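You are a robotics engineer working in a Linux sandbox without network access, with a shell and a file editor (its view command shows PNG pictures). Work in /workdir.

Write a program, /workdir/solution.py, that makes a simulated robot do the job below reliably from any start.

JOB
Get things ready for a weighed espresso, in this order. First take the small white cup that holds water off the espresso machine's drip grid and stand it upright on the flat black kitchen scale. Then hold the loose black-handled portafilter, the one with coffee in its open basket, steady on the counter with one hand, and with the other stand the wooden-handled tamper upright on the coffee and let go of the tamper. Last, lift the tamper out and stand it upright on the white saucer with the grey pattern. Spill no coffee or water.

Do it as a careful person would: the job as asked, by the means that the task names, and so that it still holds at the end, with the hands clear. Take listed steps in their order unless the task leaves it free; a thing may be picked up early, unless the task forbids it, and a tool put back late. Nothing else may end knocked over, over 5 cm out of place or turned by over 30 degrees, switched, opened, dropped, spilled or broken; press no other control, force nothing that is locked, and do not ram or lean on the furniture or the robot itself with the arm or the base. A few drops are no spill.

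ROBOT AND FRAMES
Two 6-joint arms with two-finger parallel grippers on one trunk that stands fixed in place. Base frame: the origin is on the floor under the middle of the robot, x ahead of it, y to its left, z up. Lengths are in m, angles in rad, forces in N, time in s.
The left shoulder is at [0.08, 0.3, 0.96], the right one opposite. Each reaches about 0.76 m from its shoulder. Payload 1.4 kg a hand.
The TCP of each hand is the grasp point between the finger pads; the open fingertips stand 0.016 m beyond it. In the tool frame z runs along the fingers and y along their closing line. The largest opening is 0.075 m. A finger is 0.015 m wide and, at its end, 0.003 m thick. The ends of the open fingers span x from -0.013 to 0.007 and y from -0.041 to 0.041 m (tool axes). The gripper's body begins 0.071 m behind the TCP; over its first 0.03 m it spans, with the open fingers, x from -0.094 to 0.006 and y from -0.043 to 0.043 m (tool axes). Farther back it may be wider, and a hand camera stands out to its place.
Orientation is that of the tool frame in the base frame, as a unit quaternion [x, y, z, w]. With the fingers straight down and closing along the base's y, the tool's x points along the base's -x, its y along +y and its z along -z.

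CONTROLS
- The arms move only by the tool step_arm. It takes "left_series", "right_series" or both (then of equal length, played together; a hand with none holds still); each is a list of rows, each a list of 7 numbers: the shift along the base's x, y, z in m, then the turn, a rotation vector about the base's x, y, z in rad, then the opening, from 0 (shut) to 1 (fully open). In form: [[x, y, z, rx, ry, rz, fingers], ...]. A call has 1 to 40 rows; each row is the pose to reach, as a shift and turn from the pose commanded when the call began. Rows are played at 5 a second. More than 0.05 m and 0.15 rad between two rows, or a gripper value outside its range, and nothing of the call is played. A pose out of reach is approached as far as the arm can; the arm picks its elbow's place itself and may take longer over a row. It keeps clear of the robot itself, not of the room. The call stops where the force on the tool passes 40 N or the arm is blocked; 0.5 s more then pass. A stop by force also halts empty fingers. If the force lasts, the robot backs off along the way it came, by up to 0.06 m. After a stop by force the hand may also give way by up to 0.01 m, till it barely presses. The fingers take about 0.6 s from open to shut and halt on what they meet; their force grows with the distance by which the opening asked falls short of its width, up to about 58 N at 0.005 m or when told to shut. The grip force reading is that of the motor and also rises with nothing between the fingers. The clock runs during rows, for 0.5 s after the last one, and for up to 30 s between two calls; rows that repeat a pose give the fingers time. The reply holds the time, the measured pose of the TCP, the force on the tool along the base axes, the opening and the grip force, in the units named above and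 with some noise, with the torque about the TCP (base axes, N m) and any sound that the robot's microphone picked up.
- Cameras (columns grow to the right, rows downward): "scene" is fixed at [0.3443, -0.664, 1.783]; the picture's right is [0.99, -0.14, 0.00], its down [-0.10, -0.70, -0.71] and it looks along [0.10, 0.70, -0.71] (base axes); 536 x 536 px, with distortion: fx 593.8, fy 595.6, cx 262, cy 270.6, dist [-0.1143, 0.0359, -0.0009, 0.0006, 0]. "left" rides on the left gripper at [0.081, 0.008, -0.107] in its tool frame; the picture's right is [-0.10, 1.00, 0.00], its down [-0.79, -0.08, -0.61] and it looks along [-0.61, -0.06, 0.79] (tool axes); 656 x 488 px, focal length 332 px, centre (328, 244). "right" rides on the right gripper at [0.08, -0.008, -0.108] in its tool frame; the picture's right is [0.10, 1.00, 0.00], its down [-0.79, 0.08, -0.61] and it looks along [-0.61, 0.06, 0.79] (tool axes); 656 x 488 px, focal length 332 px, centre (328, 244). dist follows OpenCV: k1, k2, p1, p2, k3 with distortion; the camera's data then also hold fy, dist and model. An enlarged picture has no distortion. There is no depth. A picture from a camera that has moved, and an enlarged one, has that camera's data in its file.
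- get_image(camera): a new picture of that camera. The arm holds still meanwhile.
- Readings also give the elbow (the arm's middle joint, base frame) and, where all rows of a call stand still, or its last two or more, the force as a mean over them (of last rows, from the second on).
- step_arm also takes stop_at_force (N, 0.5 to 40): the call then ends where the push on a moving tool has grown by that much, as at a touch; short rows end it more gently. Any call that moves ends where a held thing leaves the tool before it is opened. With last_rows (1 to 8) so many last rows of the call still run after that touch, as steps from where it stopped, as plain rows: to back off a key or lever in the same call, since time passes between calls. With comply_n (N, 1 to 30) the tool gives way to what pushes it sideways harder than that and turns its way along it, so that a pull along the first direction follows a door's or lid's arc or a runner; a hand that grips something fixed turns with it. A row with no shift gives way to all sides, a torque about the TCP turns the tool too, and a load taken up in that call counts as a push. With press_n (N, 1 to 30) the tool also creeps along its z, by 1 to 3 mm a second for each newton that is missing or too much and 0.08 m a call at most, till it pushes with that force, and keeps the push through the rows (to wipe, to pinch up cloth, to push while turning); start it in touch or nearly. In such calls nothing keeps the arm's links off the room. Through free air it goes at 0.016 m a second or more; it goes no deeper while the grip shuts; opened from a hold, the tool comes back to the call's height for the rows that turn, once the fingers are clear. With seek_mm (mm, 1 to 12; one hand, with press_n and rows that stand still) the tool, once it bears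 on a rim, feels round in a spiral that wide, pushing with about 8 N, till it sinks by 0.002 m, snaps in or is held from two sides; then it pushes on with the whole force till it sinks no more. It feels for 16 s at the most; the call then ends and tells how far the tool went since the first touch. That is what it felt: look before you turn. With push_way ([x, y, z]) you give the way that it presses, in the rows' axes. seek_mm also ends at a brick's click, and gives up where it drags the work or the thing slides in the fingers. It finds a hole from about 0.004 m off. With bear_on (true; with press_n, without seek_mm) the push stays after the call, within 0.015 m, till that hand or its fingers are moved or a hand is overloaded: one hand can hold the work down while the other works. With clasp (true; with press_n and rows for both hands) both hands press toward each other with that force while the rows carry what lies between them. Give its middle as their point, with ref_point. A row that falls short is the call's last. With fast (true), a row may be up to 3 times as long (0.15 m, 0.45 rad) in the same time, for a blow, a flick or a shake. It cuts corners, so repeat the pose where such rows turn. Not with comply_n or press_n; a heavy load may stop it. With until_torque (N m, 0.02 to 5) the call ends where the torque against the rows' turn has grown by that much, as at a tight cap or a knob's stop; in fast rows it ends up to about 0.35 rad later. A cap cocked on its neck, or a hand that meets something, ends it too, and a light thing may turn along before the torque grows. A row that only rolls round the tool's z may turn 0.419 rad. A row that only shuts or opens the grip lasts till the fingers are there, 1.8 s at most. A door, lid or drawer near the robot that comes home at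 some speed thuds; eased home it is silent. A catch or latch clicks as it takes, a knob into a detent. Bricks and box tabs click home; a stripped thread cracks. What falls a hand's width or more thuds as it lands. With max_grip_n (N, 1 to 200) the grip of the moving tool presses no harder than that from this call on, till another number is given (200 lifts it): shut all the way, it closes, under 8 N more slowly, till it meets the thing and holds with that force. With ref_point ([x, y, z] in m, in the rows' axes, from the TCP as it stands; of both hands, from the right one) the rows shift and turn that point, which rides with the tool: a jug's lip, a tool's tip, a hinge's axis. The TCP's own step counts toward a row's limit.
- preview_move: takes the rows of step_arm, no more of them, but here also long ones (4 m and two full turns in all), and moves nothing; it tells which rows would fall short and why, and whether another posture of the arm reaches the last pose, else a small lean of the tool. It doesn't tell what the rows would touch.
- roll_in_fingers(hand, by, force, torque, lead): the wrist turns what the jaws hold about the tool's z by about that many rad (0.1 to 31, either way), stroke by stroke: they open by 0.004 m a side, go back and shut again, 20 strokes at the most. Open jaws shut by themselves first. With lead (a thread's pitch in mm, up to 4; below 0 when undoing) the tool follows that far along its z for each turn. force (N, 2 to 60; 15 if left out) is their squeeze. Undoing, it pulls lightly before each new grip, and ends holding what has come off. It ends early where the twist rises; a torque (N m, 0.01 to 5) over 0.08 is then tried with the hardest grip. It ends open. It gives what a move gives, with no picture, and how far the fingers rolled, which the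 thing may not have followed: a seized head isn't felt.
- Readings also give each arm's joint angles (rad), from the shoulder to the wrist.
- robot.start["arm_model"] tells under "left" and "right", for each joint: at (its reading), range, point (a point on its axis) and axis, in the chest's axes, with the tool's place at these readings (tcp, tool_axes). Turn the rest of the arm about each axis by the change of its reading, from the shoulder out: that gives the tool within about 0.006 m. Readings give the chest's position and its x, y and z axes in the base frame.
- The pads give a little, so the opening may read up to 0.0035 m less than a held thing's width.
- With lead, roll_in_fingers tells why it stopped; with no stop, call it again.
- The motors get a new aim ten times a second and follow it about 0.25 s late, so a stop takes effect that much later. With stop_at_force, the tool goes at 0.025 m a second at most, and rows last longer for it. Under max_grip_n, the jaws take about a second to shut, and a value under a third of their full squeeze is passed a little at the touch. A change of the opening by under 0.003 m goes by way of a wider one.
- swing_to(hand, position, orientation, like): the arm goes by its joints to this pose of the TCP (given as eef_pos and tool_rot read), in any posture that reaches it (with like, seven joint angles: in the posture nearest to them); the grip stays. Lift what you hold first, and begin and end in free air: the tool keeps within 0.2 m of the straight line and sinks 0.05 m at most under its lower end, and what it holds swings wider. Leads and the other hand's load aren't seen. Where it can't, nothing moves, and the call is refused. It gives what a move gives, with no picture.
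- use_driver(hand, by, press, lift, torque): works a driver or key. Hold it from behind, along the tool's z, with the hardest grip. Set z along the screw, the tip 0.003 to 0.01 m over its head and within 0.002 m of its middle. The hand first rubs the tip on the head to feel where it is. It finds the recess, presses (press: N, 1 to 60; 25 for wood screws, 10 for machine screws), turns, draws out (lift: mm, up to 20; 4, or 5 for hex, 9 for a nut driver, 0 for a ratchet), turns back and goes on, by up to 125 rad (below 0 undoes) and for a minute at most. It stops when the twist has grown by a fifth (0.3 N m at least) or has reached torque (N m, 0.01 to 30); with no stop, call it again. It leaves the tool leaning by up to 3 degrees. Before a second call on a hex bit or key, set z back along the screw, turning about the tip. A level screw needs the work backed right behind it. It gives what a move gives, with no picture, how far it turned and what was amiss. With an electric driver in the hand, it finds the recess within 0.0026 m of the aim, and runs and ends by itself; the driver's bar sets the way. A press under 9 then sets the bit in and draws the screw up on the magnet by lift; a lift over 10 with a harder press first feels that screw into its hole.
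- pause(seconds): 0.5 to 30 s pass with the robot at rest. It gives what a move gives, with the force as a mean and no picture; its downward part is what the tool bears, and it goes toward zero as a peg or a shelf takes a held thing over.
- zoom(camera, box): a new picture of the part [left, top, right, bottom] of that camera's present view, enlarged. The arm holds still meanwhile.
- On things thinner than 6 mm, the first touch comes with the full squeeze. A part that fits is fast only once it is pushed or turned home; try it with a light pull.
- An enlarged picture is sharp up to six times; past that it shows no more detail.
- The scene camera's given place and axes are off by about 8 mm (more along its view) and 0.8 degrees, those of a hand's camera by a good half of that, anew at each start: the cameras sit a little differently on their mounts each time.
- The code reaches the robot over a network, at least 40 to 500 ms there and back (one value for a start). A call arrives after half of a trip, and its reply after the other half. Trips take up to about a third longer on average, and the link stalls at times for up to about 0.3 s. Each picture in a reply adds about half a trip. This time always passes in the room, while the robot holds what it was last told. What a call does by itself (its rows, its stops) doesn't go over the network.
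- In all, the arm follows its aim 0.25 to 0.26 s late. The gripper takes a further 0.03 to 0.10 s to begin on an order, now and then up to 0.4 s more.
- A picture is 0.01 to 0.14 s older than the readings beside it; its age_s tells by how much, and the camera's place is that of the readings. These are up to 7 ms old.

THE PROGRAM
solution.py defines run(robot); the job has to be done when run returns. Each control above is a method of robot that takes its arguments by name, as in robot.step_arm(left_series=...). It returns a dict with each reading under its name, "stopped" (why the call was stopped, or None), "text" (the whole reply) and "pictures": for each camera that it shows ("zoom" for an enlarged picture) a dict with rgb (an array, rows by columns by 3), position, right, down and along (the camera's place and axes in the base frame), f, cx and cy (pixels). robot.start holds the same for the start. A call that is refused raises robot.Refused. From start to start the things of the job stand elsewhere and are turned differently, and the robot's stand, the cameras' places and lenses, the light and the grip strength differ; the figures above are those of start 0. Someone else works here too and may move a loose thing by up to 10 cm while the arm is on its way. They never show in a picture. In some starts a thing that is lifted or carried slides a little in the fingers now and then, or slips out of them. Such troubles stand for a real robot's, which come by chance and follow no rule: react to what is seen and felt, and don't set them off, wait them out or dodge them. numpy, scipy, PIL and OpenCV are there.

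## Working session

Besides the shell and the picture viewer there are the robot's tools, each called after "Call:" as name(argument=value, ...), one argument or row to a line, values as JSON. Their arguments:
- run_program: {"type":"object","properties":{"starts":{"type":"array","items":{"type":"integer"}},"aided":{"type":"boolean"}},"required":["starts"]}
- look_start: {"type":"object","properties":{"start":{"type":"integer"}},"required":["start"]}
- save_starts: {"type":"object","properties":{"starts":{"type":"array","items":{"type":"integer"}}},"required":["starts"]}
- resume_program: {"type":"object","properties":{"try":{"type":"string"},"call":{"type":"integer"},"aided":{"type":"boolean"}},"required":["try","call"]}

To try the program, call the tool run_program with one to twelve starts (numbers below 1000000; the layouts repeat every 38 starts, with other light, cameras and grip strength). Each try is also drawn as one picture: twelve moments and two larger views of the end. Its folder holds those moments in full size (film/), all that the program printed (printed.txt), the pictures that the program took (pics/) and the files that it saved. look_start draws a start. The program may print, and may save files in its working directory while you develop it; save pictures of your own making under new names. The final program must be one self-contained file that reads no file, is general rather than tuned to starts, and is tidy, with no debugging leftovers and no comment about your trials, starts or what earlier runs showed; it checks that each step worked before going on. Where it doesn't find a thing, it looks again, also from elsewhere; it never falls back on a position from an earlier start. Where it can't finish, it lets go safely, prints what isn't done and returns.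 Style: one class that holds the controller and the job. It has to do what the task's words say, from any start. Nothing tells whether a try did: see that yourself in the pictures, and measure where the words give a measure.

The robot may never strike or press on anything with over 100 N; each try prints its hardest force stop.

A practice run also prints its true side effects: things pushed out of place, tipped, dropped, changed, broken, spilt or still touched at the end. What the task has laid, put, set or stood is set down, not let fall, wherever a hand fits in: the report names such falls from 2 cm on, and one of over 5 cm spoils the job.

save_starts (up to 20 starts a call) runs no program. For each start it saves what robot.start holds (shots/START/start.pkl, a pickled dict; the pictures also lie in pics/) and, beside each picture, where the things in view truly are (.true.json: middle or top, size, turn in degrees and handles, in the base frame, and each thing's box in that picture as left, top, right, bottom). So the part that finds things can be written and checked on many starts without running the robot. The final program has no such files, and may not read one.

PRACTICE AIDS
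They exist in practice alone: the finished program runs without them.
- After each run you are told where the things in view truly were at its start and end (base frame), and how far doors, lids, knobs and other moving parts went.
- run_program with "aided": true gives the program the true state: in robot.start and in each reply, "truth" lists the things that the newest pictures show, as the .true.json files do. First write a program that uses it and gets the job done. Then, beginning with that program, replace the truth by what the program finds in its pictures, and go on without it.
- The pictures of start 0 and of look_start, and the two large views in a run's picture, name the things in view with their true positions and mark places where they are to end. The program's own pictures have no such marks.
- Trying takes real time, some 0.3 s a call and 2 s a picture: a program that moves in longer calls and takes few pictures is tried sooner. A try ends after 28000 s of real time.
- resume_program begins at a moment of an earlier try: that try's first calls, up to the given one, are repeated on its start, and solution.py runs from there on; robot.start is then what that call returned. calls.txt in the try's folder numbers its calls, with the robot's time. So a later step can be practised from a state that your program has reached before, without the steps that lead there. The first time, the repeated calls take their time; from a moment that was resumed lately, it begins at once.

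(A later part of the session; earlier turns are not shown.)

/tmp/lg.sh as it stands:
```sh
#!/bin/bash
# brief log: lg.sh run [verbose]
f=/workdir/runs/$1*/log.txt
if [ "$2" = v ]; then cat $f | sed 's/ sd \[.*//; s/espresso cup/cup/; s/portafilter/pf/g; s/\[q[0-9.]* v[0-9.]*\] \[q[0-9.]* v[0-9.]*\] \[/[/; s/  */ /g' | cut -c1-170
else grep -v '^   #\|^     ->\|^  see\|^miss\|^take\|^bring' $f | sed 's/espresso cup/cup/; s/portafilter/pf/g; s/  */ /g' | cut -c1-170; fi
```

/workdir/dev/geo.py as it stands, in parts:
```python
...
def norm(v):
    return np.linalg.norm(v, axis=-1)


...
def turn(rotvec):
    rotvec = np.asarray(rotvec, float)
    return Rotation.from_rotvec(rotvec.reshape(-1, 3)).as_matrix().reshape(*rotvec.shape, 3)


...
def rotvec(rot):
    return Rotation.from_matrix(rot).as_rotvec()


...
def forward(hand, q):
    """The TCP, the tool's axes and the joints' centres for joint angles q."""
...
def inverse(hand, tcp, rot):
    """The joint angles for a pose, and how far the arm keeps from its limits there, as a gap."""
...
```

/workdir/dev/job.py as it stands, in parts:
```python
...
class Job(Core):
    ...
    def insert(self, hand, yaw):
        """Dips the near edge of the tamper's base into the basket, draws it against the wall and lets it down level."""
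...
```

```bash
cd /workdir; /tmp/lg.sh 025_start38 v | sed -n 1,135p | cut -c1-150
```

```text
 #1 t4.0 l n9 d [ -6.6 3.8 100.3] p [0.3078, 0.3014, 1.1312] F [-1.9, -1.8, -6.0] w 0.075 0.1 
 #2 t8.7 r n17 d [ 73.9 163.7 95.2] p [0.3098, -0.2998, 1.1295] F [-2.4, -0.2, -3.3] w 0.075 0.0 
 see 1 (#3) scene machine [q0.83 v1.00] [0.7747 0.0637 0.9025]
 -> [0.7818 0.0617 0.905 ] err [-1.2 -8.3 0. ] tilt [0. 0.] cam b [-0.1 0. -0.4] w [-0.1 -0.4 0. ]
 see 2 (#3) scene scale [q0.96 v1.00] [0.4658 0.2766 0.9018]
 -> [0.464 0.2752 0.905 ] err [ 4. -4.8 -0. ] tilt [ 0. -0.] cam b [-0. 0. 0.5] w [-0.1 -0.4 0. ]
 see 3 (#3) scene saucer [q0.50 v0.78] [0.6519 0.1289 0.9075]
 see 4 (#3) scene saucer [q0.36 v1.00] [0.3924 0.1208 0.9045]
 see 5 (#3) scene saucer [q0.19 v0.98] [0.3693 0.4128 0.9042]
 see 6 (#3) scene tamper [q0.84 v1.00] [0.4548 0.0986 0.9052]
 -> [0.4549 0.0999 0.905 ] err [ 2.9 -5. 0. ] tilt [-0. 0.] cam b [-0. -0. -0.4] w [-0. -0.4 0. ]
 see 7 (#3) scene pf [q0.89 v1.00] [ 0.5111 -0.0105 0.9743]
 -> [ 0.5113 -0.0101 0.9731] err [ 1.3 -8.1 0.1] tilt [-0. -0.3] cam b [-0. -0. -0.5] w [-0. -0.3 0. ]
 see 8 (#4) left scale [q0.96 v1.00] d [19.9 13.4 23.2] r [-1.5 -5.5 5.8]
 -> [0.4617 0.284 0.9051] err [1.7 4. 0.1] tilt [ 0. -0.] cam b [-1.5 -2.5 -8.4] w [ 1.2 5. -2.8]
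 see 9 (#4) left tamper [q0.93 v1.00] d [8. 2.2 3.3] r [0.7 0.7 3.8]
 -> [0.4581 0.1072 0.9052] err [6.1 2.1 0.2] tilt [0. 0.] cam b [-2.9 -2.6 -9.6] w [ 1.6 4.8 -3.6]
 see 10 (#4) left pf [q0.89 v0.84] d [ 5.9 5.4 -0.3] r [ 0.2 -1.5 0.9]
 -> [ 0.5147 -0.0005 0.9724] err [ 4.7 1.5 -0.6] tilt [-0. -1.] cam b [-2.9 -3. -8.9] w [ 1.7 5. -4.2]
 see 11 (#4) left cup [q0.78 v1.00] [0.7639 0.2548 1.01 ]
 see 12 (#4) left cup [q0.77 v1.00] [0.7643 0.2551 1.01 ]
 -> [0.7671 0.2541 1.0052] err [-6.4 6.7 0.2] tilt [0. 0.] cam b [-2.5 -2.9 -8.4] w [ 1.5 5.5 -4.3]
 see 13 (#5) right pf [q0.66 v0.80] d [ 4.2 -16.1 -13.1] r [-4.8 0. -1.6]
 see 14 (#5) right pf [q0.72 v0.93] d [ 4.9 -15.7 -13.7] r [-5.7 -0.2 -1.3]
 -> [ 0.5129 -0.0021 0.9723] err [ 2.9 -0.1 -0.7] tilt [-0.1 -0.7] cam b [ 0.2 1.4 -2.3] w [3.2 0.1 1. ]
 see 15 (#5) right cup [q0.69 v0.90] d [ 2.2 -10.6 4.9] r [ 1. 0.5 -3.5]
 see 16 (#5) right cup [q0.66 v0.89] d [ 2.7 -9.5 4.8] r [ 2.5 0.8 -3.7]
 -> [0.7706 0.2494 1.0051] err [-2.9 2. 0.1] tilt [0. 0.] cam b [1.6 1.4 0.1] w [2.6 0.1 1.6]
 see 17 (#3) scene saucer [q0.43 v0.79] [0.6508 0.1285 0.9091]
 see 18 (#3) scene saucer [q0.32 v0.80] [0.4012 0.1261 0.9113]
 see 19 (#3) scene saucer [q0.23 v0.94] [0.3684 0.4174 0.9054]
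 see 20 (#4) left saucer 
 see 21 (#4) left saucer [q0.38 v0.66] [0.5139 0.141 0.9099]
 see 22 (#4) left saucer 
 see 23 (#5) right saucer [q1.00 v1.00] [ 0.4475 -0.1683 0.9065]
 -> [ 0.4482 -0.1677 0.9051] err [ 2.2 -0.7 0.1] tilt [ 0. -0.] cam b [ 1.8 1.7 -1.2] w [2.6 0.1 1.6]
plan cup left [0.7215 0.2504 1.0051] 0.0161 pitch 5
take cup left (np.int64(5), np.int64(6)) 0.0194
 #6 t37.1 l n22 d [368.7 -44.6 -51. ] p [0.6727, 0.2582, 1.0829] F [-4.8, 1.3, -0.7] w 0.075 0.0 
 see 24 (#7) left cup [q0.74 v1.00] d [-16.6 -16.1 18. ] r [-3.6 -0.2 -3.4]
 see 25 (#7) left cup [q0.73 v1.00] d [-16.7 -16.1 18. ] r [-3.6 -0.4 -2.6]
 MOVED cup [-0.0166 -0.0161 0.018 -0.0623 -0.0033 -0.0586]
 -> [0.7546 0.2347 1.0056] err [-18.9 -12.7 0.6] tilt [ 0. -0.1] cam b [ -1.5 -3.7 -25.4] w [ 2.6 5.7 -4.6]
take cup left (np.int64(5), np.int64(6)) 0.0188
 see 26 (#8) left machine [q0.61 v0.21] d [ 2.3 -9. 7.4] r [-2. 0.5 -1.8]
 see 27 (#8) left machine [q0.59 v0.22] d [ -9.7 -10.4 5.6] r [-2. 0.1 -4.1]
 -> [0.7801 0.0678 0.9069] err [-2.9 -2.2 1.9] tilt [-0. 0.] cam b [ -3.3 -2.4 -25.9] w [ 3.9 5.7 -4.1]
 #9 t43.6 l n6 d [ 23.4 -17.5 -15.3] p [0.6966, 0.2435, 1.068] F [-4.6, 1.5, 0.5] w 0.075 0.1 
 see 28 (#10) left cup [q0.81 v0.77] d [ 0.3 -0.8 -1.1] r [-2.1 -0. 1.9]
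 -> [0.7531 0.2379 1.0053] err [-20.4 -9.5 0.3] tilt [ 0. -0.1] cam b [ -3.5 -2.4 -24.8] w [ 4.2 5.8 -4.1]
miss [ 1.6223 2.1688 58.3592]
 #11 t47.0 l n6 d [27.9 6.5 -8.4] p [0.7249, 0.2451, 1.065] F [-2.6, -0.8, 0.9] w 0.075 0.1 
 see 29 (#12) left cup [q0.65 v0.74] d [2.2 4.7 1. ] r [-1.9 -1.2 0.6]
 see 30 (#12) left cup [q0.67 v0.74] d [1.9 4.7 0.8] r [-1.9 -1.1 0.4]
 -> [0.7524 0.2386 1.0053] err [-21.1 -8.8 0.3] tilt [ 0. -0.1] cam b [ -5.5 -6.8 -25.3] w [ 4.4 5.9 -3.8]
miss [ 0.452 3.2112 30.8901]
 #13 t50.7 l n6 d [30.6 -1.1 -3.4] p [0.755, 0.2428, 1.0636] F [-8.7, 0.6, -0.5] w 0.075 0.1 
 #14 t52.0 l n2 d [ 0.8 4.9 -1.8] p [0.756, 0.2457, 1.0623] F [-7.3, 0.2, -0.6] w 0.075 0.1 
 see 31 (#15) left cup [q0.56 v0.62] d [10.1 0.5 7.2] r [-2.8 -0.1 0.3]
 see 32 (#15) left cup [q0.55 v0.63] d [11.3 0. 7.8] r [-3.7 -1.2 8.5]
miss [ 0.4576 -0.1348 -0.1528]
 #16 t56.3 l n6 d [0. 0. 0.] p [0.7569, 0.2479, 1.0621] F [-4.8, -0.2, 0.4] w 0.0602 27.8 {'max_grip_n': 30} 
** taken cup [0.78, 0.236, 1.032] y-68 t0 pf [0.581, 0.0, 0.938] y92 t2 tamper [0.452, 0.105, 0.948] y127 t0
 #17 t58.8 l n8 d [-18. 1.5 43.2] p [0.7431, 0.2491, 1.0691] F [10.9, -0.5, -2.4] w 0.0602 27.3 
 #18 t60.6 l n4 d [-0.5 -0.5 19.4] p [0.7422, 0.2492, 1.078] F [1.4, -0.3, -1.6] w 0.0602 27.3 
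 see 33 (#19) left cup [q0.53 v0.64] d [-0. -3.5 -4.5] r [-5.2 -0. 8.9]
 see 34 (#19) left cup [q0.43 v0.65] d [-4.6 -3.3 -5.7] r [-4.8 -1.3 0.6]
** lifted cup [0.766, 0.238, 1.044] y-67 t1 pf [0.581, 0.0, 0.938] y92 t2 tamper [0.452, 0.105, 0.948] y127 t0
bring [85.7147 0. ] 0.0234
 #20 t63.7 l n3 d [-16.9 9.2 -1. ] p [0.7261, 0.2584, 1.0854] F [7.3, -1.3, -0.3] w 0.0602 27.0 
 see 35 (#21) left cup [q0.77 v0.60] d [4.8 0.7 0.6] r [-1.7 -1.4 1.7]
 see 36 (#21) left cup [q0.79 v0.60] d [5.3 0.5 0.5] r [-2.1 -2.4 4.6]
 -> [0.7235 0.2496 1.0288] err [-22.4 -7.1 3.8] tilt [ 0.9 -0.6] cam b [ -7.8 -7.3 -25.7] w [ 4.5 6. -3.8]
 #22 t67.1 l n5 d [ 1. -3.5 -26.4] p [0.7243, 0.2579, 1.0744] F [3.2, 0.5, 0.0] w 0.0602 27.5 
 see 37 (#23) left cup [q0.58 v0.60] d [ 0. -0.3 -1. ] r [-0.7 -0.6 1.4]
 see 38 (#23) left cup [q0.43 v0.76] d [10. 4.2 6.9] r [ 8.2 -7. -7.9]
 #24 t71.5 l n10 d [ -1. 0.1 -38.7] p [0.7226, 0.2575, 1.0619] F [0.1, -0.4, 1.7] w 0.0602 27.3 
** down 0.0125 of 0.0177 cup [0.747, 0.25, 1.032] y-67 t1 pf [0.581, 0.0, 0.938] y92 t2 tamper [0.452, 0.105, 0.948] y127 t0
 #25 t73.1 l n2 d [0. 0. 0.] p [0.7225, 0.2573, 1.0617] F [-0.1, -0.2, 1.8] w 0.075 0.1 {'max_grip_n': 200} 
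 #26 t76.0 l n10 d [-56.6 4.7 15.8] p [0.6692, 0.2619, 1.058] F [5.5, 0.0, 0.1] w 0.075 0.1 
 see 39 (#27) left cup [q0.74 v0.83] d [-1.1 -1.7 -0. ] r [-1.4 -0.7 -2.6]
 see 40 (#27) left cup [q0.77 v0.82] d [-1.5 -1.7 -0.2] r [ -1.2 -0.3 -10.2]
 -> [0.7193 0.2484 1.0053] err [-23.4 -11.1 0.3] tilt [ 1.4 -0.8] cam b [ -7.5 -6.5 -25.7] w [ 4.6 6.1 -3.6]
** stood cup [0.747, 0.25, 1.032] y-66 t0 pf [0.581, 0.0, 0.938] y92 t2 tamper [0.452, 0.105, 0.948] y127 t0
plan cup left None 0.0155 pitch 29
take cup left (np.int64(5), np.int64(16)) 0.0187
 #28 t80.9 l n10 d [-28. 2.4 78.8] p [0.6369, 0.2628, 1.149] F [-6.1, -0.1, -4.2] w 0.075 0.0 
 see 41 (#29) left cup [q0.79 v0.92] d [ 3.2 4.3 -3.1] r [ 0.9 2.8 -3.3]
 -> [0.7197 0.2483 1.0051] err [-23. -11.3 0.1] tilt [-0.7 -0.9] cam b [ -7.4 -9.8 -23. ] w [ 4.1 6.5 -3.8]
take cup left (np.int64(5), np.int64(16)) 0.0183
 see 42 (#30) left machine [q0.71 v0.21] d [-13. -5.9 0.3] r [0. 0.8 1. ]
 -> [0.7794 0.0691 0.9065] err [-3.6 -0.9 1.5] tilt [0. 0.] cam b [ -0.8 -6.1 -24.1] w [ 4.3 5.7 -3.2]
 #31 t87.6 l n12 d [ 29.8 -8.1 -62.1] p [0.667, 0.2575, 1.088] F [-6.6, 0.7, -2.3] w 0.075 0.0 
 see 43 (#32) left cup [q0.71 v1.00] d [ 7.7 -3. -2.4] r [0.2 0.5 6.9]
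 see 44 (#32) left cup [q0.75 v1.00] d [ 6.5 -3.2 -1.8] r [ 0.1 -1. 14. ]
 -> [0.7282 0.2533 1.0048] err [-14.5 -6.3 -0.2] tilt [-0.2 -0.7] cam b [ -4.6 -3.2 -23. ] w [ 4.2 5.8 -3.3]
miss [-7.43 3.6179 69.0049]
 #33 t92.2 l n9 d [37.2 7.2 -9.2] p [0.7039, 0.2607, 1.08] F [-8.5, 0.8, -3.3] w 0.075 0.1 
 see 45 (#34) left cup [q0.78 v0.99] d [3.6 3.4 0.8] r [ 0.2 0.1 -2. ]
 -> [0.7277 0.2534 1.0048] err [-15. -6.2 -0.2] tilt [-0.2 -0.7] cam b [ -8. -6.5 -23.8] w [ 4.2 5.8 -3.1]
miss [ 1.8354 1.4263 35.272 ]
 #35 t99.9 l n27 d [ 29.1 -2.2 -19.6] p [0.7337, 0.2597, 1.0534] F [-6.3, -0.9, -3.1] w 0.075 0.0 
 #36 t101.4 l n3 d [-2. 0. 19.2] p [0.7321, 0.2598, 1.066] F [-4.1, -0.2, -2.5] w 0.075 0.1 
 #37 t104.0 l n8 d [ 2.9 -3. -9.2] p [0.7354, 0.2586, 1.0631] F [1.1, -0.1, 0.4] w 0.075 0.0 
 see 46 (#38) left cup [q0.83 v0.89] d [10.8 -3.7 5.5] r [-0.2 -0.4 5.2]
 -> [0.7277 0.2534 1.0046] err [-15. -6.2 -0.4] tilt [ 0. -0.7] cam b [-17.6 -3. -29.4] w [ 4.2 5.7 -3.2]
miss [-6.5952 -1.5154 5.261 ]
 #39 t108.3 l n21 d [ 2.9 -0.7 -6.7] p [0.7373, 0.2583, 1.0483] F [-4.7, 0.5, -3.3] w 0.075 0.0 stopped in row 10 (left hand): the force on the tool p
TROUBLE the left arm was stopped in row 10 (left hand): the force on the tool passed its limit at 40 N (the readings are from after the stop); the com
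 #40 t116.5 l n29 d [-30.1 4.7 11.8] p [0.7061, 0.2623, 1.0573] F [13.4, -1.6, 3.3] w 0.075 0.1 
 #41 t123.1 l n28 d [-382.8 40.3 103.3] p [0.324, 0.3029, 1.1678] F [0.5, -1.6, -2.9] w 0.075 0.1 
 see 47 (#42) scene machine [q0.81 v1.00] d [-0.8 2.1 -0.3] r [0.3 1. 0.1]
 -> [0.7798 0.0697 0.9066] err [-3.2 -0.3 1.6] tilt [0. 0.1] cam b [ 0.1 3.2 -0.3] w [-0.1 -0.6 0.4]
 see 48 (#42) scene scale [q0.93 v1.00] d [ 3.4 3.5 -2.6] r [ 0.3 -0.7 -0.6]
 -> [0.4588 0.2803 0.9047] err [-1.2 0.3 -0.3] tilt [ 0. -0.1] cam b [0.6 3. 0.5] w [-0.1 -0.5 0.5]
 see 49 (#42) scene tamper [q0.84 v1.00] d [ 0.7 3.2 -5.6] r [-1.2 -0. -5.9]
 -> [0.4535 0.1056 0.9049] err [ 1.5 0.6 -0.1] tilt [0. 0.] cam b [0.6 2.7 0.4] w [-0.1 -0.5 0.5]
 see 50 (#42) scene pf [q0.86 v1.00] d [-0.4 -0.4 -2.6] r [ 0.8 -0.3 -0.6]
 -> [ 0.5122 -0.001 0.9704] err [ 2.2 1. -2.6] tilt [-0.1 -1. ] cam b [0.9 3. 0.6] w [-0.1 -0.5 0.5]
 see 51 (#42) scene cup [q0.52 v1.00] d [ 7.8 -1.2 12.6] r [ 2.2 2.5 -2.1]
 see 52 (#42) scene cup [q0.61 v1.00] d [10.2 -0.3 10.5] r [-0.2 1.8 6.6]
 -> [0.7341 0.2547 1.0068] err [-8.6 -4.9 1.8] tilt [-0.7 -0.4] cam b [ 0.7 4.1 -0.3] w [-0.2 -0.6 0.6]
 see 53 (#43) left scale 
 see 54 (#43) left scale 
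 see 55 (#43) left tamper 
 see 56 (#43) left tamper 
 see 57 (#43) left pf [q0.92 v0.66] d [-12. 12.1 -29.7] r [3.2 1. 0.3]
 -> [ 0.512 -0.0019 0.9699] err [ 2. 0.1 -3.1] tilt [-0.1 -1.1] cam b [ -6.8 -6.3 -17.6] w [ 2.1 4.4 -3.8]
 see 58 (#43) left cup [q0.70 v1.00] d [-5.2 10.7 -0.5] r [0.5 0.2 3.1]
 -> [0.7395 0.2565 1.0059] err [-3.2 -3.1 0.9] tilt [-0.1 -0.9] cam b [ -2. -6.3 -19. ] w [ 2.2 4.1 -4.7]
 see 59 (#44) right saucer [q1.00 v1.00] d [ 2. 2.4 -0. ] r [ 0.4 -0.6 2.9]
 -> [ 0.4479 -0.1681 0.9051] err [ 1.9 -1.1 0.1] tilt [ 0. -0.] cam b [-0.2 1.7 -3.1] w [ 2.5 -0.3 1.3]
 see 60 (#44) right tamper [q0.51 v0.13] d [-1.3 -3.1 -1.3] r [-1.4 -1. 7.6]
 see 61 (#44) right pf [q0.72 v1.00] d [ 0.3 -0.4 -0.1] r [-2. -0.1 0.3]
 see 62 (#44) right pf [q0.76 v1.00] d [-1.1 -1.9 0.9] r [-2.4 -0.1 0.7]
```

```bash
cd /workdir; /tmp/lg.sh 025_start38 v | sed -n 140,262p | cut -c1-135
```

```text
take cup left (np.int64(5), np.int64(14)) 0.0134
 #45 t146.3 l n20 d [331.2 -36. -42. ] p [0.6493, 0.2675, 1.1296] F [-5.1, 0.1, -1.6] w 0.075 0.0 
 see 65 (#46) left cup [q0.69 v1.00] d [ -7.3 -12.5 7. ] r [-1.8 -1.6 -3.3]
 see 66 (#46) left cup [q0.72 v1.00] d [ -6.9 -12.6 6.9] r [-2.1 -1.1 14.4]
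 -> [0.7403 0.2548 1.0062] err [-2.4 -4.8 1.2] tilt [ 0.3 -1. ] cam b [ 6.1 3.3 -24.8] w [ 2.9 4.4 -4.7]
take cup left (np.int64(5), np.int64(14)) 0.0134
 see 67 (#47) left machine [q0.79 v0.17] d [ 3.5 1.9 10.2] r [-0.7 -2.9 -0.3]
 see 68 (#47) left machine [q0.84 v0.17] d [-4.5 -3. 8.1] r [-2.4 -2. -1.1]
 -> [0.7856 0.0692 0.9077] err [ 2.6 -0.8 2.7] tilt [0. 0.] cam b [ 8.7 1.1 -24.9] w [ 3.9 5.8 -5.1]
 #48 t153.9 l n9 d [ 23.9 -10.5 -49.2] p [0.6758, 0.2588, 1.088] F [0.5, 0.8, 2.1] w 0.075 0.0 
 see 69 (#49) left cup [q0.76 v1.00] d [ 2.1 0.2 -0.9] r [-0.4 0.6 5.2]
 see 70 (#49) left cup [q0.71 v1.00] d [ 1.7 0.2 -0.8] r [-0.3 0.3 12. ]
 -> [0.7407 0.2541 1.0042] err [-2. -5.5 -0.8] tilt [-0.2 -1.1] cam b [ 6.9 0.8 -24.3] w [ 4. 5.7 -5.2]
miss [ 1.3716 -1.6375 62.4247]
 #50 t158.0 l n7 d [ 28.1 -3.1 -11. ] p [0.7029, 0.2551, 1.0737] F [-5.2, 0.4, -1.1] w 0.075 0.0 
 see 71 (#51) left cup [q0.81 v0.95] d [-0.8 0.7 0.6] r [-1.1 1.6 -1.8]
 -> [0.7406 0.2541 1.0043] err [-2.2 -5.5 -0.7] tilt [-0.3 -1.2] cam b [ 7.1 -0. -25. ] w [ 4.1 5.5 -5.1]
miss [-0.626 1.0625 30.9855]
 #52 t161.8 l n7 d [ 28.4 1.9 -12.8] p [0.7323, 0.255, 1.0617] F [-9.3, 0.6, -2.0] w 0.075 0.1 
 see 72 (#53) left cup [q0.88 v0.79] d [3.9 4.2 0.5] r [0.3 0. 0.2]
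 -> [0.7403 0.2543 1.0043] err [-2.5 -5.3 -0.7] tilt [-0.2 -1.1] cam b [ 3.4 -3.8 -25.4] w [ 4.1 5.5 -4.9]
miss [-0.8179 3.3877 1.9252]
 #54 t164.7 l n3 d [ 2.2 3.7 -0.1] p [0.7345, 0.2576, 1.0617] F [-10.0, 0.2, -4.2] w 0.075 0.1 
 see 73 (#55) left cup [q0.86 v0.89] d [0.8 0.9 0.4] r [ 0.1 -0.1 3.6]
 -> [0.7403 0.2543 1.0043] err [-2.5 -5.3 -0.7] tilt [-0.2 -1.1] cam b [ 2.9 -4.6 -25.7] w [ 4.1 5.5 -5. ]
miss [-0.4352 1.4203 0.3956]
 #56 t169.0 l n6 d [0. 0. 0.] p [0.7346, 0.2585, 1.0621] F [0.0, -0.6, 1.3] w 0.0611 25.9 {'max_grip_n': 30} 
** taken cup [0.747, 0.249, 1.032] y-66 t1 pf [0.581, 0.0, 0.938] y92 t2 tamper [0.452, 0.105, 0.948] y127 t0
 #57 t171.5 l n8 d [-15.4 1.1 40.3] p [0.7195, 0.2596, 1.0695] F [14.9, -0.8, 2.0] w 0.0611 26.0 
 #58 t173.3 l n4 d [ 2.6 -0.2 22.4] p [0.7219, 0.2593, 1.0827] F [-1.5, 1.3, -4.8] w 0.0611 26.5 
 see 74 (#59) left cup [q0.81 v0.57] d [ 0.2 -0.7 0.3] r [ 0.7 0.6 -3.8]
 -> [0.7282 0.2544 1.0252] err [-3.5 -5.2 2.2] tilt [ 0.3 -0.8] cam b [ 2.8 -4.5 -25.8] w [ 4.1 5.5 -4.9]
** lifted cup [0.736, 0.25, 1.05] y-66 t1 pf [0.581, 0.0, 0.938] y92 t2 tamper [0.452, 0.105, 0.948] y127 t0
bring [27.0971 5. ] 0.0108
 #60 t180.6 l n21 d [-162.3 63.7 -70.8] p [0.5598, 0.324, 1.0394] F [1.4, -0.5, -1.1] w 0.0611 26.0 
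 see 75 (#61) left cup [q0.82 v0.58] d [-0.5 0.2 -0.4] r [0.2 0.1 5.2]
 -> [0.5635 0.3185 0.9814] err [-8.3 1.3 -8.6] tilt [-3.1 -1.1] cam b [ 2.8 -4.4 -25.8] w [ 4. 5.4 -5. ]
 #62 t184.5 l n8 d [-50.8 30.8 -29.3] p [0.5066, 0.3548, 1.0107] F [-6.6, -7.3, -5.0] w 0.0611 26.1 
 see 76 (#63) left cup [q0.77 v0.58] d [-0.8 1.8 -0.8] r [-0.2 -0.4 0.5]
 -> [0.5095 0.3511 0.9519] err [ -8.5 7.5 -15.1] tilt [-4.3 -0.2] cam b [ 2.9 -4.3 -25.9] w [ 3.7 5.3 -5. ]
 see 77 (#64) left scale [q0.44 v0.54] d [-0.7 -8.1 8. ] r [ 0.8 1.8 -2.6]
 see 78 (#64) left scale [q0.58 v0.52] d [-5.1 -3.3 7.1] r [ 0.4 0. -2.4]
 see 79 (#65) scene scale [q0.85 v0.94] d [ 2.1 3. -2.4] r [-0.4 -0.4 -0.3]
 -> [0.4618 0.279 0.9047] err [ 1.8 -1. -0.3] tilt [ 0. -0.1] cam b [-1.3 3.8 -0.2] w [-0.2 -0.6 0.3]
 #66 t190.9 l n8 d [-29.9 -75.2 -2.6] p [0.4786, 0.2814, 1.006] F [4.0, 3.2, -0.4] w 0.0611 25.9 
 see 80 (#67) left cup [q0.70 v0.59] d [-0. 0.5 0.1] r [ 3. -0.2 -0.1]
 -> [0.481 0.278 0.9474] err [ -8.1 3.4 -11.6] tilt [-5.6 -0.2] cam b [ 2.7 -4.2 -25.9] w [ 3.6 5.3 -5.1]
 #68 t194.0 l n5 d [ -0.6 3.7 -21.6] p [0.4776, 0.2841, 0.9909] F [0.2, -0.2, -0.8] w 0.0611 26.1 
 see 81 (#69) left cup [q0.85 v0.58] d [ 1. -1.8 1.1] r [-2.5 -1.4 7.8]
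 -> [0.4803 0.2796 0.9331] err [ -7.6 4.9 -11.9] tilt [-4.6 -0.6] cam b [ 2.7 -4.2 -25.9] w [ 3.7 5.3 -5.1]
 #70 t198.1 l n9 d [ -2.9 0.9 -22.9] p [0.4737, 0.2838, 0.97] F [-1.1, -0.1, 0.1] w 0.0611 26.1 
** down 0.0209 of 0.0154 cup [0.478, 0.266, 0.954] y-124 t2 pf [0.581, 0.0, 0.938] y92 t2 tamper [0.452, 0.105, 0.948] y127 t0
 #71 t200.0 l n5 d [-0.1 -0. -8. ] p [0.476, 0.2838, 0.9656] F [0.6, 0.8, 2.0] w 0.0611 26.1 
** down 0.0044 of 0.0080 cup [0.481, 0.266, 0.95] y-124 t2 pf [0.581, 0.0, 0.938] y92 t2 tamper [0.452, 0.105, 0.948] y127 t0
 #72 t201.6 l n2 d [0. 0. 0.] p [0.4768, 0.2839, 0.9643] F [0.5, -0.1, 0.4] w 0.075 0.0 {'max_grip_n': 200} 
 #73 t204.5 l n10 d [-20.4 43.3 31.2] p [0.4539, 0.3266, 0.9911] F [-2.0, -2.0, -0.2] w 0.075 0.1 
 see 82 (#74) left cup [q0.82 v0.64] d [-4.3 5.6 -6.9] r [-0.4 0.2 2. ]
 -> [0.475 0.2828 0.9017] err [-11.8 7.1 -21.3] tilt [-2.9 -1.6] cam b [ 2.4 -3.9 -26.2] w [ 2.8 4.7 -5. ]
** stood cup [0.481, 0.267, 0.95] y-124 t0 pf [0.581, 0.0, 0.938] y92 t2 tamper [0.452, 0.105, 0.948] y127 t0
plan cup left None -0.0016 pitch 32
take cup left (np.int64(5), np.int64(17)) -0.0020
 #75 t219.9 l n13 d [-67.9 -38.4 52.7] p [0.3877, 0.29, 1.0441] F [-2.4, 1.0, -2.1] w 0.075 0.1 
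 see 83 (#76) left cup [q0.70 v0.87] d [ 17.1 -18.8 14.1] r [-3.2 -0.9 -2. ]
 see 84 (#76) left cup [q0.67 v0.87] d [ 17.1 -18.9 14.1] r [-3.3 -0.8 -4.8]
 MOVED cup [ 0.0171 -0.0188 0.0141 -0.0553 -0.0161 -0.0349]
 -> [0.484 0.2611 0.9024] err [ -2.8 -14.6 -20.6] tilt [-0.6 -7.3] cam b [ 2.4 -2.8 -27.4] w [ 0.4 10.8 -4.7]
take cup left (np.int64(8), np.int64(17)) -0.0021
 #77 t224.7 l n10 d [ 27.2 -82.1 2.1] p [0.4143, 0.208, 1.0474] F [-1.1, 4.1, -1.8] w 0.075 0.0 
 see 85 (#78) left cup [q0.67 v0.72] d [-2.3 -8.8 -5.7] r [-2.9 -3.1 3.9]
 MOVED cup [-0.0023 -0.0088 -0.0057 -0.0499 -0.0533 0.0673]
 -> [0.4807 0.2561 0.9017] err [ -6.2 -19.6 -21.3] tilt [-1.8 -6. ] cam b [ 2.9 -3.5 -26.6] w [ 3.3 11.1 -5. ]
take cup left (np.int64(8), np.int64(17)) -0.0029
 #79 t229.3 l n11 d [ 21.9 20.8 -60.1] p [0.4369, 0.2272, 0.9931] F [0.1, -0.1, 1.0] w 0.075 0.1 
 see 86 (#80) left cup [q0.73 v0.70] d [3.2 7.4 3.1] r [ 0.7 -2.4 -3. ]
 see 87 (#80) left cup [q0.74 v0.70] d [3.5 7.6 3.3] r [ 0.4 -2.9 -10.2]
 -> [0.4794 0.2625 0.9024] err [ -7.4 -13.2 -20.6] tilt [-2. -5.6] cam b [ 2.1 -3. -26.6] w [ 3.1 11.9 -3.4]
miss [-1.8231 3.4705 62.1517]
 #81 t233.4 l n7 d [ 19. 20.8 -15.8] p [0.4568, 0.2483, 0.9784] F [0.1, -0.8, 2.2] w 0.075 0.1 
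 see 88 (#82) left cup [q0.71 v0.74] d [5.6 3.4 6.1] r [-1.6 -3.1 1.2]
 see 89 (#82) left cup [q0.73 v0.74] d [6. 3.8 6.3] r [-1.9 -3.6 -9. ]
 MOVED cup [ 0.0056 0.0034 0.0061 -0.0287 -0.0536 0.0213]
 -> [0.4859 0.2667 0.905 ] err [ -1. -9. -18.] tilt [ 0.2 -4.1] cam b [ 1.4 -2.6 -27. ] w [ 2.3 10.5 -2.7]
miss [-5.5296 -1.9968 35.0024]
 #83 t237.5 l n7 d [29.9 18.3 -8.1] p [0.4822, 0.2677, 0.9639] F [-3.2, 1.0, -0.4] w 0.075 0.1 
 see 90 (#84) left cup [q0.75 v0.76] d [0.2 1.3 6.4] r [-0.2 -1.9 -3.2]
 see 91 (#84) left cup [q0.78 v0.74] d [-0.2 1.1 6.2] r [ -0.6 -2. -12.7]
 -> [0.4865 0.2681 0.9081] err [ -0.4 -7.6 -14.9] tilt [ 1.6 -1.4] cam b [ 0.4 -2.2 -27.2] w [ 2.9 7.1 -1.1]
miss [-4.3484 -0.587 0.1257]
 #85 t240.9 l n3 d [-0.5 2.1 1.4] p [0.4839, 0.2694, 0.9685] F [-4.4, 1.8, -0.6] w 0.075 0.0 
 see 92 (#86) left cup [q0.67 v0.75] d [-0.4 -0.1 2.5] r [ 0.2 -0.8 -1.4]
 see 93 (#86) left cup [q0.74 v0.72] d [ 0.2 -0.1 2.8] r [ 0.6 -2.2 -9.2]
 -> [0.4865 0.2683 0.9088] err [ -0.3 -7.5 -14.2] tilt [ 2. -0.7] cam b [ 0.2 -2.1 -27.2] w [ 3. 6.4 -0.8]
miss [ 0.0212 -0.9032 0.3483]
 #87 t245.4 l n6 d [0. 0. 0.] p [0.484, 0.2693, 0.9685] F [-2.8, 1.5, 0.8] w 0.0605 26.3 {'max_grip_n': 30} 
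** taken cup [0.482, 0.265, 0.95] y-125 t0 pf [0.581, 0.0, 0.938] y92 t2 tamper [0.452, 0.105, 0.948] y127 t0
 #88 t247.9 l n8 d [ -8.2 -11.7 34.3] p [0.4735, 0.2577, 0.9843] F [0.4, 0.5, -3.7] w 0.0605 26.1 
 see 94 (#89) left cup [q0.70 v0.66] d [ 1.8 -1.1 2.6] r [ 0.6 -2.8 -0.9]
 see 95 (#89) left cup [q0.70 v0.63] d [ 1.9 -1. 2.5] r [ 0.5 -2.6 -8. ]
 -> [0.4777 0.2556 0.9266] err [ -0.3 -9. -11.4] tilt [ 2.6 -0. ] cam b [ 0.2 -2.1 -27.2] w [ 3. 6.4 -0.8]
** lifted cup [0.472, 0.256, 0.965] y-125 t0 pf [0.581, 0.0, 0.938] y92 t2 tamper [0.452, 0.105, 0.948] y127 t0
bring [147.1756 0. ] 0.0183
 #90 t253.6 l n11 d [-80.8 15.2 12.7] p [0.3953, 0.27, 1.0056] F [2.6, -2.5, -0.4] w 0.0605 26.4 
 see 96 (#91) left cup [q0.68 v0.66] d [ 0.6 -0.3 0.2] r [ 1.2 -1.6 0.8]
 see 97 (#91) left cup [q0.70 v0.66] d [ 0.6 -0.4 0.3] r [ 1.6 -2.1 3.3]
 -> [0.3986 0.27 0.9479] err [ 1.4 -9. -16.1] tilt [-0.5 0.4] cam b [ 0.2 -2.1 -27.2] w [ 3. 6.6 -0.8]
 see 98 (#92) left scale [q1.00 v0.34] d [ 4.1 -5.9 -16. ] r [-0.7 -1.6 2.6]
 -> [0.4602 0.2792 0.9045] err [ 0.2 -0.8 -0.5] tilt [-0. -0.1] cam b [ -1. 1.2 -10.9] w [ 3.8 7.4 -1.2]
 #93 t259.2 l n9 d [ 88.1 5.3 -16.2] p [0.4793, 0.2765, 0.9914] F [-5.0, 1.6, -4.2] w 0.0605 26.3 
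 see 99 (#94) left cup [q0.65 v0.66] d [-0.2 0.5 0.3] r [ 1. -0.6 -0.3]
 see 100 (#94) left cup [q0.67 v0.65] d [-0.2 0.4 0.4] r [ 1.2 -0.9 -0. ]
 -> [0.4818 0.2799 0.9503] err [ 0.6 -1.1 1.3] tilt [0.5 1.3] cam b [ -1. 1.2 -10.9] w [ 3.7 7.4 -1.2]
 #95 t263.0 l n6 d [ -6.6 0.7 -24.3] p [0.4755, 0.277, 0.9715] F [-1.2, -0.2, -0.9] w 0.0605 26.5 
 see 101 (#96) left cup [q0.63 v0.66] d [-0.4 -0.1 -0.3] r [ 0.2 0.1 -4. ]
 see 102 (#96) left cup [q0.71 v0.62] d [-0.4 -0.2 -0. ] r [ 1.5 -0.8 -6.6]
 -> [0.477 0.2801 0.9301] err [-0.3 -1.9 1.1] tilt [-0.2 0.1] cam b [ -1. 1.2 -10.9] w [ 3.7 7.4 -1.2]
 #97 t267.2 l n8 d [ -3.4 -0.9 -19.4] p [0.477, 0.2776, 0.9636] F [1.7, -3.0, 4.0] w 0.0605 26.4 
** down 0.0079 of 0.0125 cup [0.475, 0.273, 0.95] y-108 t2 pf [0.581, 0.0, 0.938] y92 t2 tamper [0.452, 0.105, 0.948] y127 t0
 #98 t268.7 l n2 d [0. 0. 0.] p [0.4772, 0.2771, 0.9617] F [0.0, -0.6, 1.9] w 0.075 0.1 {'max_grip_n': 200} 
 #99 t271.7 l n10 d [-23. -42.3 34.9] p [0.45, 0.2363, 0.9877] F [-2.7, 2.4, -1.9] w 0.075 0.1 
 see 103 (#100) left cup [q0.77 v0.96] d [-2.7 -5.1 -1.4] r [-1.3 -0.4 -6.5]
 see 104 (#100) left cup [q0.79 v0.99] d [-2.7 -5.2 -1.3] r [-1. -0.7 0.7]
 -> [0.4767 0.2771 0.9214] err [-0.6 -5.9 -1.6] tilt [0.4 0.4] cam b [ -0.8 1.3 -10.5] w [ 4.1 7.2 -1.1]
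** stood cup [0.474, 0.273, 0.95] y-108 t0 pf [0.581, 0.0, 0.938] y92 t2 tamper [0.452, 0.105, 0.948] y127 t0
```

```bash
cd /workdir; ls runs/*/rec.pkl | tr '\n' ' '; cat dev/rec.py; cat > /tmp/arm1.py <<'E'
import sys,pickle; sys.path.insert(0,'/workdir/dev')
from debug import *
def load(run):
    R=pickle.load(open(f'/workdir/runs/{run}/rec.pkl','rb'))
    cks={}
    with open(f'/workdir/runs/{run}/ck.pkl','rb') as f:
        while True:
            try: n,d,T,pan=pickle.load(f)
            except EOFError: break
            cks[n]=d
    out=[]; last={}; sign={h:np.zeros(6) for h in SIDE}; signs={}
    for n in sorted(cks):
        for h in SIDE:
            q=np.delete(np.array(cks[n]['read'][h+'_joint angles']),2)
            if h in last: sign[h]=np.where(abs(q-last[h])>.004,np.sign(q-last[h]),sign[h])
            last[h]=q; signs[n,h]=sign[h].copy()
    for r in R:
        h=r['camera']
        if h not in SIDE or not r['found'] or r['found'][2]<.75 or not r['true'] or r['true'][0] is None or r['call'] not in cks: continue
        d=cks[r['call']]; m=d['mount'][h]
        tcp=np.array(d['read'][h+'_eef_pos']); rot=Rotation.from_quat(d['read'][h+'_tool_rot']).as_matrix()
        cam=(r['found'][0]-r['eye'])@r['axes'].T; up=r['axes']@r['found'][1][:,2]
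        out.append(dict(h=h,k=r['k'],name=r['name'],tcp=tcp,rot=rot,q=inverse(h,tcp,rot)[0],p=m.eye+m.shift+cam@m.axes,eye=m.eye+m.shift,up=up@m.axes,true=np.array(r['true'][0]),held=d['held'][h],sign=signs[r['call'],h],Q=r['found'][2],weight=d.get('weight',{}).get(h,0)))
    return out
if __name__=='__main__':
    for run in sys.argv[1:]:
        D=load(run); pickle.dump(D,open(f'/tmp/arm_{run}.pkl','wb')); print(run,len(D),sum(d['h']=='left' for d in D))
E
python /tmp/arm1.py 025_start38 025_start40 018_start10
```

```text
runs/005_start0/rec.pkl runs/006_start0/rec.pkl runs/007_start0/rec.pkl runs/008_start10/rec.pkl runs/008_start35/rec.pkl runs/010_start0/rec.pkl runs/010_start10/rec.pkl runs/011_start10/rec.pkl runs/012_start10/rec.pkl runs/012_start35/rec.pkl runs/013_start35/rec.pkl runs/015_start35/rec.pkl runs/016_start0/rec.pkl runs/016_start10/rec.pkl runs/017_start0/rec.pkl runs/017_start14/rec.pkl runs/018_start10/rec.pkl runs/019_start10/rec.pkl runs/021_start10/rec.pkl runs/022_start10/rec.pkl runs/023_start10/rec.pkl runs/024_start10/rec.pkl runs/025_start38/rec.pkl runs/025_start40/rec.pkl from debug import *
import pickle
def load(run):
    out=[]
    for r in pickle.load(open(f'/workdir/runs/{run}/rec.pkl','rb')):
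        v=make_view(dict(rgb=r['rgb'],position=r['eye'],right=r['axes'][0],down=r['axes'][1],along=r['axes'][2],f=r['focus'][0],fy=r['focus'][1],cx=r['centre'][0]+.5,cy=r['centre'][1]+.5,dist=r['dist']))
        v.free=r['free'].astype(np.float32); v.camera=r['camera']; r['v']=v; out.append(r)
    return out
def crop(v,f,P,half=110,zoom=3,dots=True):
    im=draw(v,[f] if dots else [],zoom=zoom); u,w=(project(v,P)*zoom).astype(int); h=half*zoom
    u=min(max(u,0),im.shape[1]); w=min(max(w,0),im.shape[0]); im=np.pad(im,((h,h),(h,h),(0,0))); return im[w:w+2*h,u:u+2*h]
025_start38 89 72
025_start40 74 58
018_start10 69 44
```

```bash
cd /workdir; cat > /tmp/arm2.py <<'E'
import sys,pickle; sys.path.insert(0,'/workdir/dev')
from debug import *
from scipy.optimize import least_squares
def levers(h,q):
    "gravity levers per joint for unit weights at elbow, wrist, hand com, tcp"
    def pts(q):
        tcp,rot,(s,e,heel,w,n,b)=forward(h,q); return np.array([e[2],w[2],(tcp+rot@np.array([-.04,0,-.12]))[2],tcp[2]])
    return -np.array([(pts(q+1e-5*e)-pts(q))/1e-5 for e in np.eye(6)])   # 6x4
def resid(D,dq,mount):
    out=[]
    for d,e in zip(D,dq):
        t0,r0,_=forward(d['h'],d['q']); t1,r1,_=forward(d['h'],d['q']+e)
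        R=r1@r0.T@d['rot']; T=d['tcp']+t1-t0
        p=d['eye']+mount[:3]+turn(mount[3:])@(d['p']-d['eye'])
        err=T+R@p-d['true']; ray=R@(p-d['eye']); L=norm(ray); ray/=L
        along=err@ray; out.append(np.r_[(err-along*ray)/(.001+.004*L),along/(.001+.012*L)])
        d['err']=err; d['off']=T-d['tcp']; d['w']=rotvec(R@d['rot'].T)
    return np.concatenate(out)
if __name__=='__main__':
  for run in sys.argv[1:]:
    A=pickle.load(open(f'/tmp/arm_{run}.pkl','rb'))
    for h in SIDE:
        D=[d for d in A if d['h']==h and d['name']!='machine' and d['held']!='portafilter']
        if len(D)<12: continue
        L=np.array([levers(h,d['q']) for d in D]); S=np.array([d['sign'] for d in D]); W=np.array([THINGS[d['held']].weight if d['held'] else 0 for d in D])
        g=L[:,:,0]*5+L[:,:,1]*8+L[:,:,2]*8+L[:,:,3]*W[:,None]
        for mode in 'o','og','ogb':
            def f(x):
                dq=x[:6]+0*g
                if 'g' in mode: dq=dq+x[12:18]*g
                if 'b' in mode: dq=dq+x[18:24]*S
                return np.r_[resid(D,dq,x[6:12]),x[:6]/.04,x[6:9]/.002,x[9:12]/.008,x[12:18]/.02,x[18:]/.01]
            x=least_squares(f,np.zeros(24),loss='soft_l1').x; f(x)
            E=np.array([d['err'] for d in D])*1e3
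            print(run,h,mode,len(D),'rms',np.round(np.sqrt((E**2).mean(0)),1),'med',np.round(np.median(norm(E)),1),'dq',np.round(x[:6]/DEG,1),'m',np.round(x[6:9]*1e3,1),np.round(x[9:12]/DEG,1),'g',np.round(x[12:18]*1e3,1),'b',np.round(x[18:]/DEG,1))
E
python /tmp/arm2.py 025_start38 025_start40 018_start10
```

```text
025_start38 left o 67 rms [3.7 6.  2.3] med 4.8 dq [-0.7  2.6 -2.5  3.9 -0.  -6.8] m [-0.6 -0.9  4.8] [1.4 1.1 0.2] g [0. 0. 0. 0. 0. 0.] b [0. 0. 0. 0. 0. 0.]
025_start38 left og 67 rms [2.9 6.  1.6] med 4.3 dq [-0.7  4.4 -5.7  4.7 -0.2 -7. ] m [-1.7 -0.6  4.3] [1.3 0.7 0.1] g [-0.  -2.8  7.8 -0.  -1.6  1.3] b [0. 0. 0. 0. 0. 0.]
025_start38 left ogb 67 rms [2.9 4.8 1.5] med 4.7 dq [-0.5  3.8 -4.2  3.8 -0.  -6.6] m [-1.1 -0.   4.5] [1.2 1.  0. ] g [-0.  -2.1  4.6  7.7 -9.7  1.5] b [-0.3 -0.1  0.1  0.  -0.2 -0.8]
025_start38 right o 15 rms [0.5 0.8 0.8] med 1.0 dq [-1.5  0.3  0.2  0.1 -3.9 -0.8] m [ 0.  -0.4 -0.5] [-0.  -0.2  0. ] g [0. 0. 0. 0. 0. 0.] b [0. 0. 0. 0. 0. 0.]
025_start38 right og 15 rms [0.5 0.8 0.8] med 1.0 dq [-1.5  0.1 -0.1  0.2 -3.9 -0.8] m [ 0.  -0.3 -0.3] [ 0.  -0.1 -0. ] g [ 0.   0.2  1.7 -3.6  0.8  0. ] b [0. 0. 0. 0. 0. 0.]
025_start38 right ogb 15 rms [0.4 0.7 0.8] med 0.9 dq [-1.5 -0.1 -0.2  0.1 -3.9 -0.8] m [ 0.1 -0.1  0. ] [ 0.  -0.1 -0. ] g [ 0.   0.3  2.4 -2.1 -0.4 -0. ] b [-0.1  0.  -0.   0.  -0.  -0.1]
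025_start40 left o 58 rms [2.4 1.9 2.7] med 3.1 dq [ 1.7 -0.6  1.2 -1.4  3.9 -1.3] m [ 0.3  0.5 -0.7] [ 0.2 -0.7 -0. ] g [0. 0. 0. 0. 0. 0.] b [0. 0. 0. 0. 0. 0.]
025_start40 left og 58 rms [2.2 1.9 1.6] med 2.5 dq [ 1.7 -2.4  1.8 -2.3  3.9 -1.2] m [ 1.8  1.  -0.3] [ 0.2  0.2 -0.1] g [  0.    2.4   0.8  -4.2 -34.6   0. ] b [0. 0. 0. 0. 0. 0.]
025_start40 left ogb 58 rms [2.2 1.9 1.6] med 2.6 dq [ 1.7 -2.3  1.7 -2.2  3.9 -1.3] m [ 1.7  0.9 -0.3] [ 0.2  0.1 -0.1] g [ -0.    2.4   1.   -4.6 -33.1  -0.1] b [ 0.  -0.  -0.  -0.   0.1 -0. ]
025_start40 right o 16 rms [1.5 2.3 1.4] med 1.6 dq [-1.6  1.2  0.6  1.3 -2.2 -1.7] m [ 0.1 -1.2  0.6] [-0.   0.4  0.1] g [0. 0. 0. 0. 0. 0.] b [0. 0. 0. 0. 0. 0.]
025_start40 right og 16 rms [1.7 2.4 1.5] med 1.6 dq [-1.5  2.1  0.9  1.6 -2.1 -1.5] m [ 0.3 -0.9  0.2] [-0.1  0.2  0. ] g [ 0.  -0.8 -4.4  3.4  3.7  0. ] b [0. 0. 0. 0. 0. 0.]
025_start40 right ogb 16 rms [1.7 2.3 1.5] med 1.3 dq [-1.4  2.2  0.9  1.9 -1.9 -1.4] m [ 0.2 -0.9  0.3] [-0.1  0.2  0. ] g [ 0.  -0.7 -5.1  1.8  2.6 -0. ] b [-0.1 -0.  -0.   0.   0.   0. ]
018_start10 left o 41 rms [3.1 4.6 5.4] med 5.7 dq [-0.1 -0.4 -1.  -1.6 -1.6  1.8] m [11.8 -0.1 -6.4] [ 0.1 -1.4 -0.2] g [0. 0. 0. 0. 0. 0.] b [0. 0. 0. 0. 0. 0.]
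018_start10 left og 41 rms [3.7 4.8 3.6] med 6.2 dq [-0.1 -4.9  1.1 -4.3 -1.   1.7] m [ 8.7 -0.4 -0.7] [ 0.5  1.2 -0.2] g [  0.    4.9   1.3  23.  -10.8  -0.6] b [0. 0. 0. 0. 0. 0.]
018_start10 left ogb 41 rms [3.9 4.8 3.5] med 6.0 dq [-0.3 -5.6  0.8 -4.6 -1.3  1.3] m [ 6.7 -0.8 -0.4] [ 0.7  1.8 -0.1] g [ 0.   5.4  4.4 20.9 -2.4 -0.3] b [ 0.2  0.1  0.   0.1  0.3 -0.2]
018_start10 right o 25 rms [1.5 2.1 1.4] med 1.8 dq [ 0.9  1.2 -0.9  1.2  2.3 -2. ] m [-0.2  1.   0.7] [-0.3 -1.2 -0.2] g [0. 0. 0. 0. 0. 0.] b [0. 0. 0. 0. 0. 0.]
018_start10 right og 25 rms [1.7 2.1 1.4] med 2.0 dq [ 0.9  0.5 -0.4  0.6  2.3 -2.1] m [-0.4  0.9  0.4] [-0.2 -0.5 -0.2] g [ -0.    1.3  -1.2   6.1 -15.6  -0. ] b [0. 0. 0. 0. 0. 0.]
018_start10 right ogb 25 rms [1.6 1.6 1.5] med 1.6 dq [ 0.9  0.4 -0.1  0.5  2.4 -2. ] m [-0.6  1.   0.4] [-0.3 -0.5 -0.2] g [  0.    1.4  -2.1   5.  -16.6  -0.3] b [-0.1 -0.   0.1 -0.1  0.1  0.1]
```

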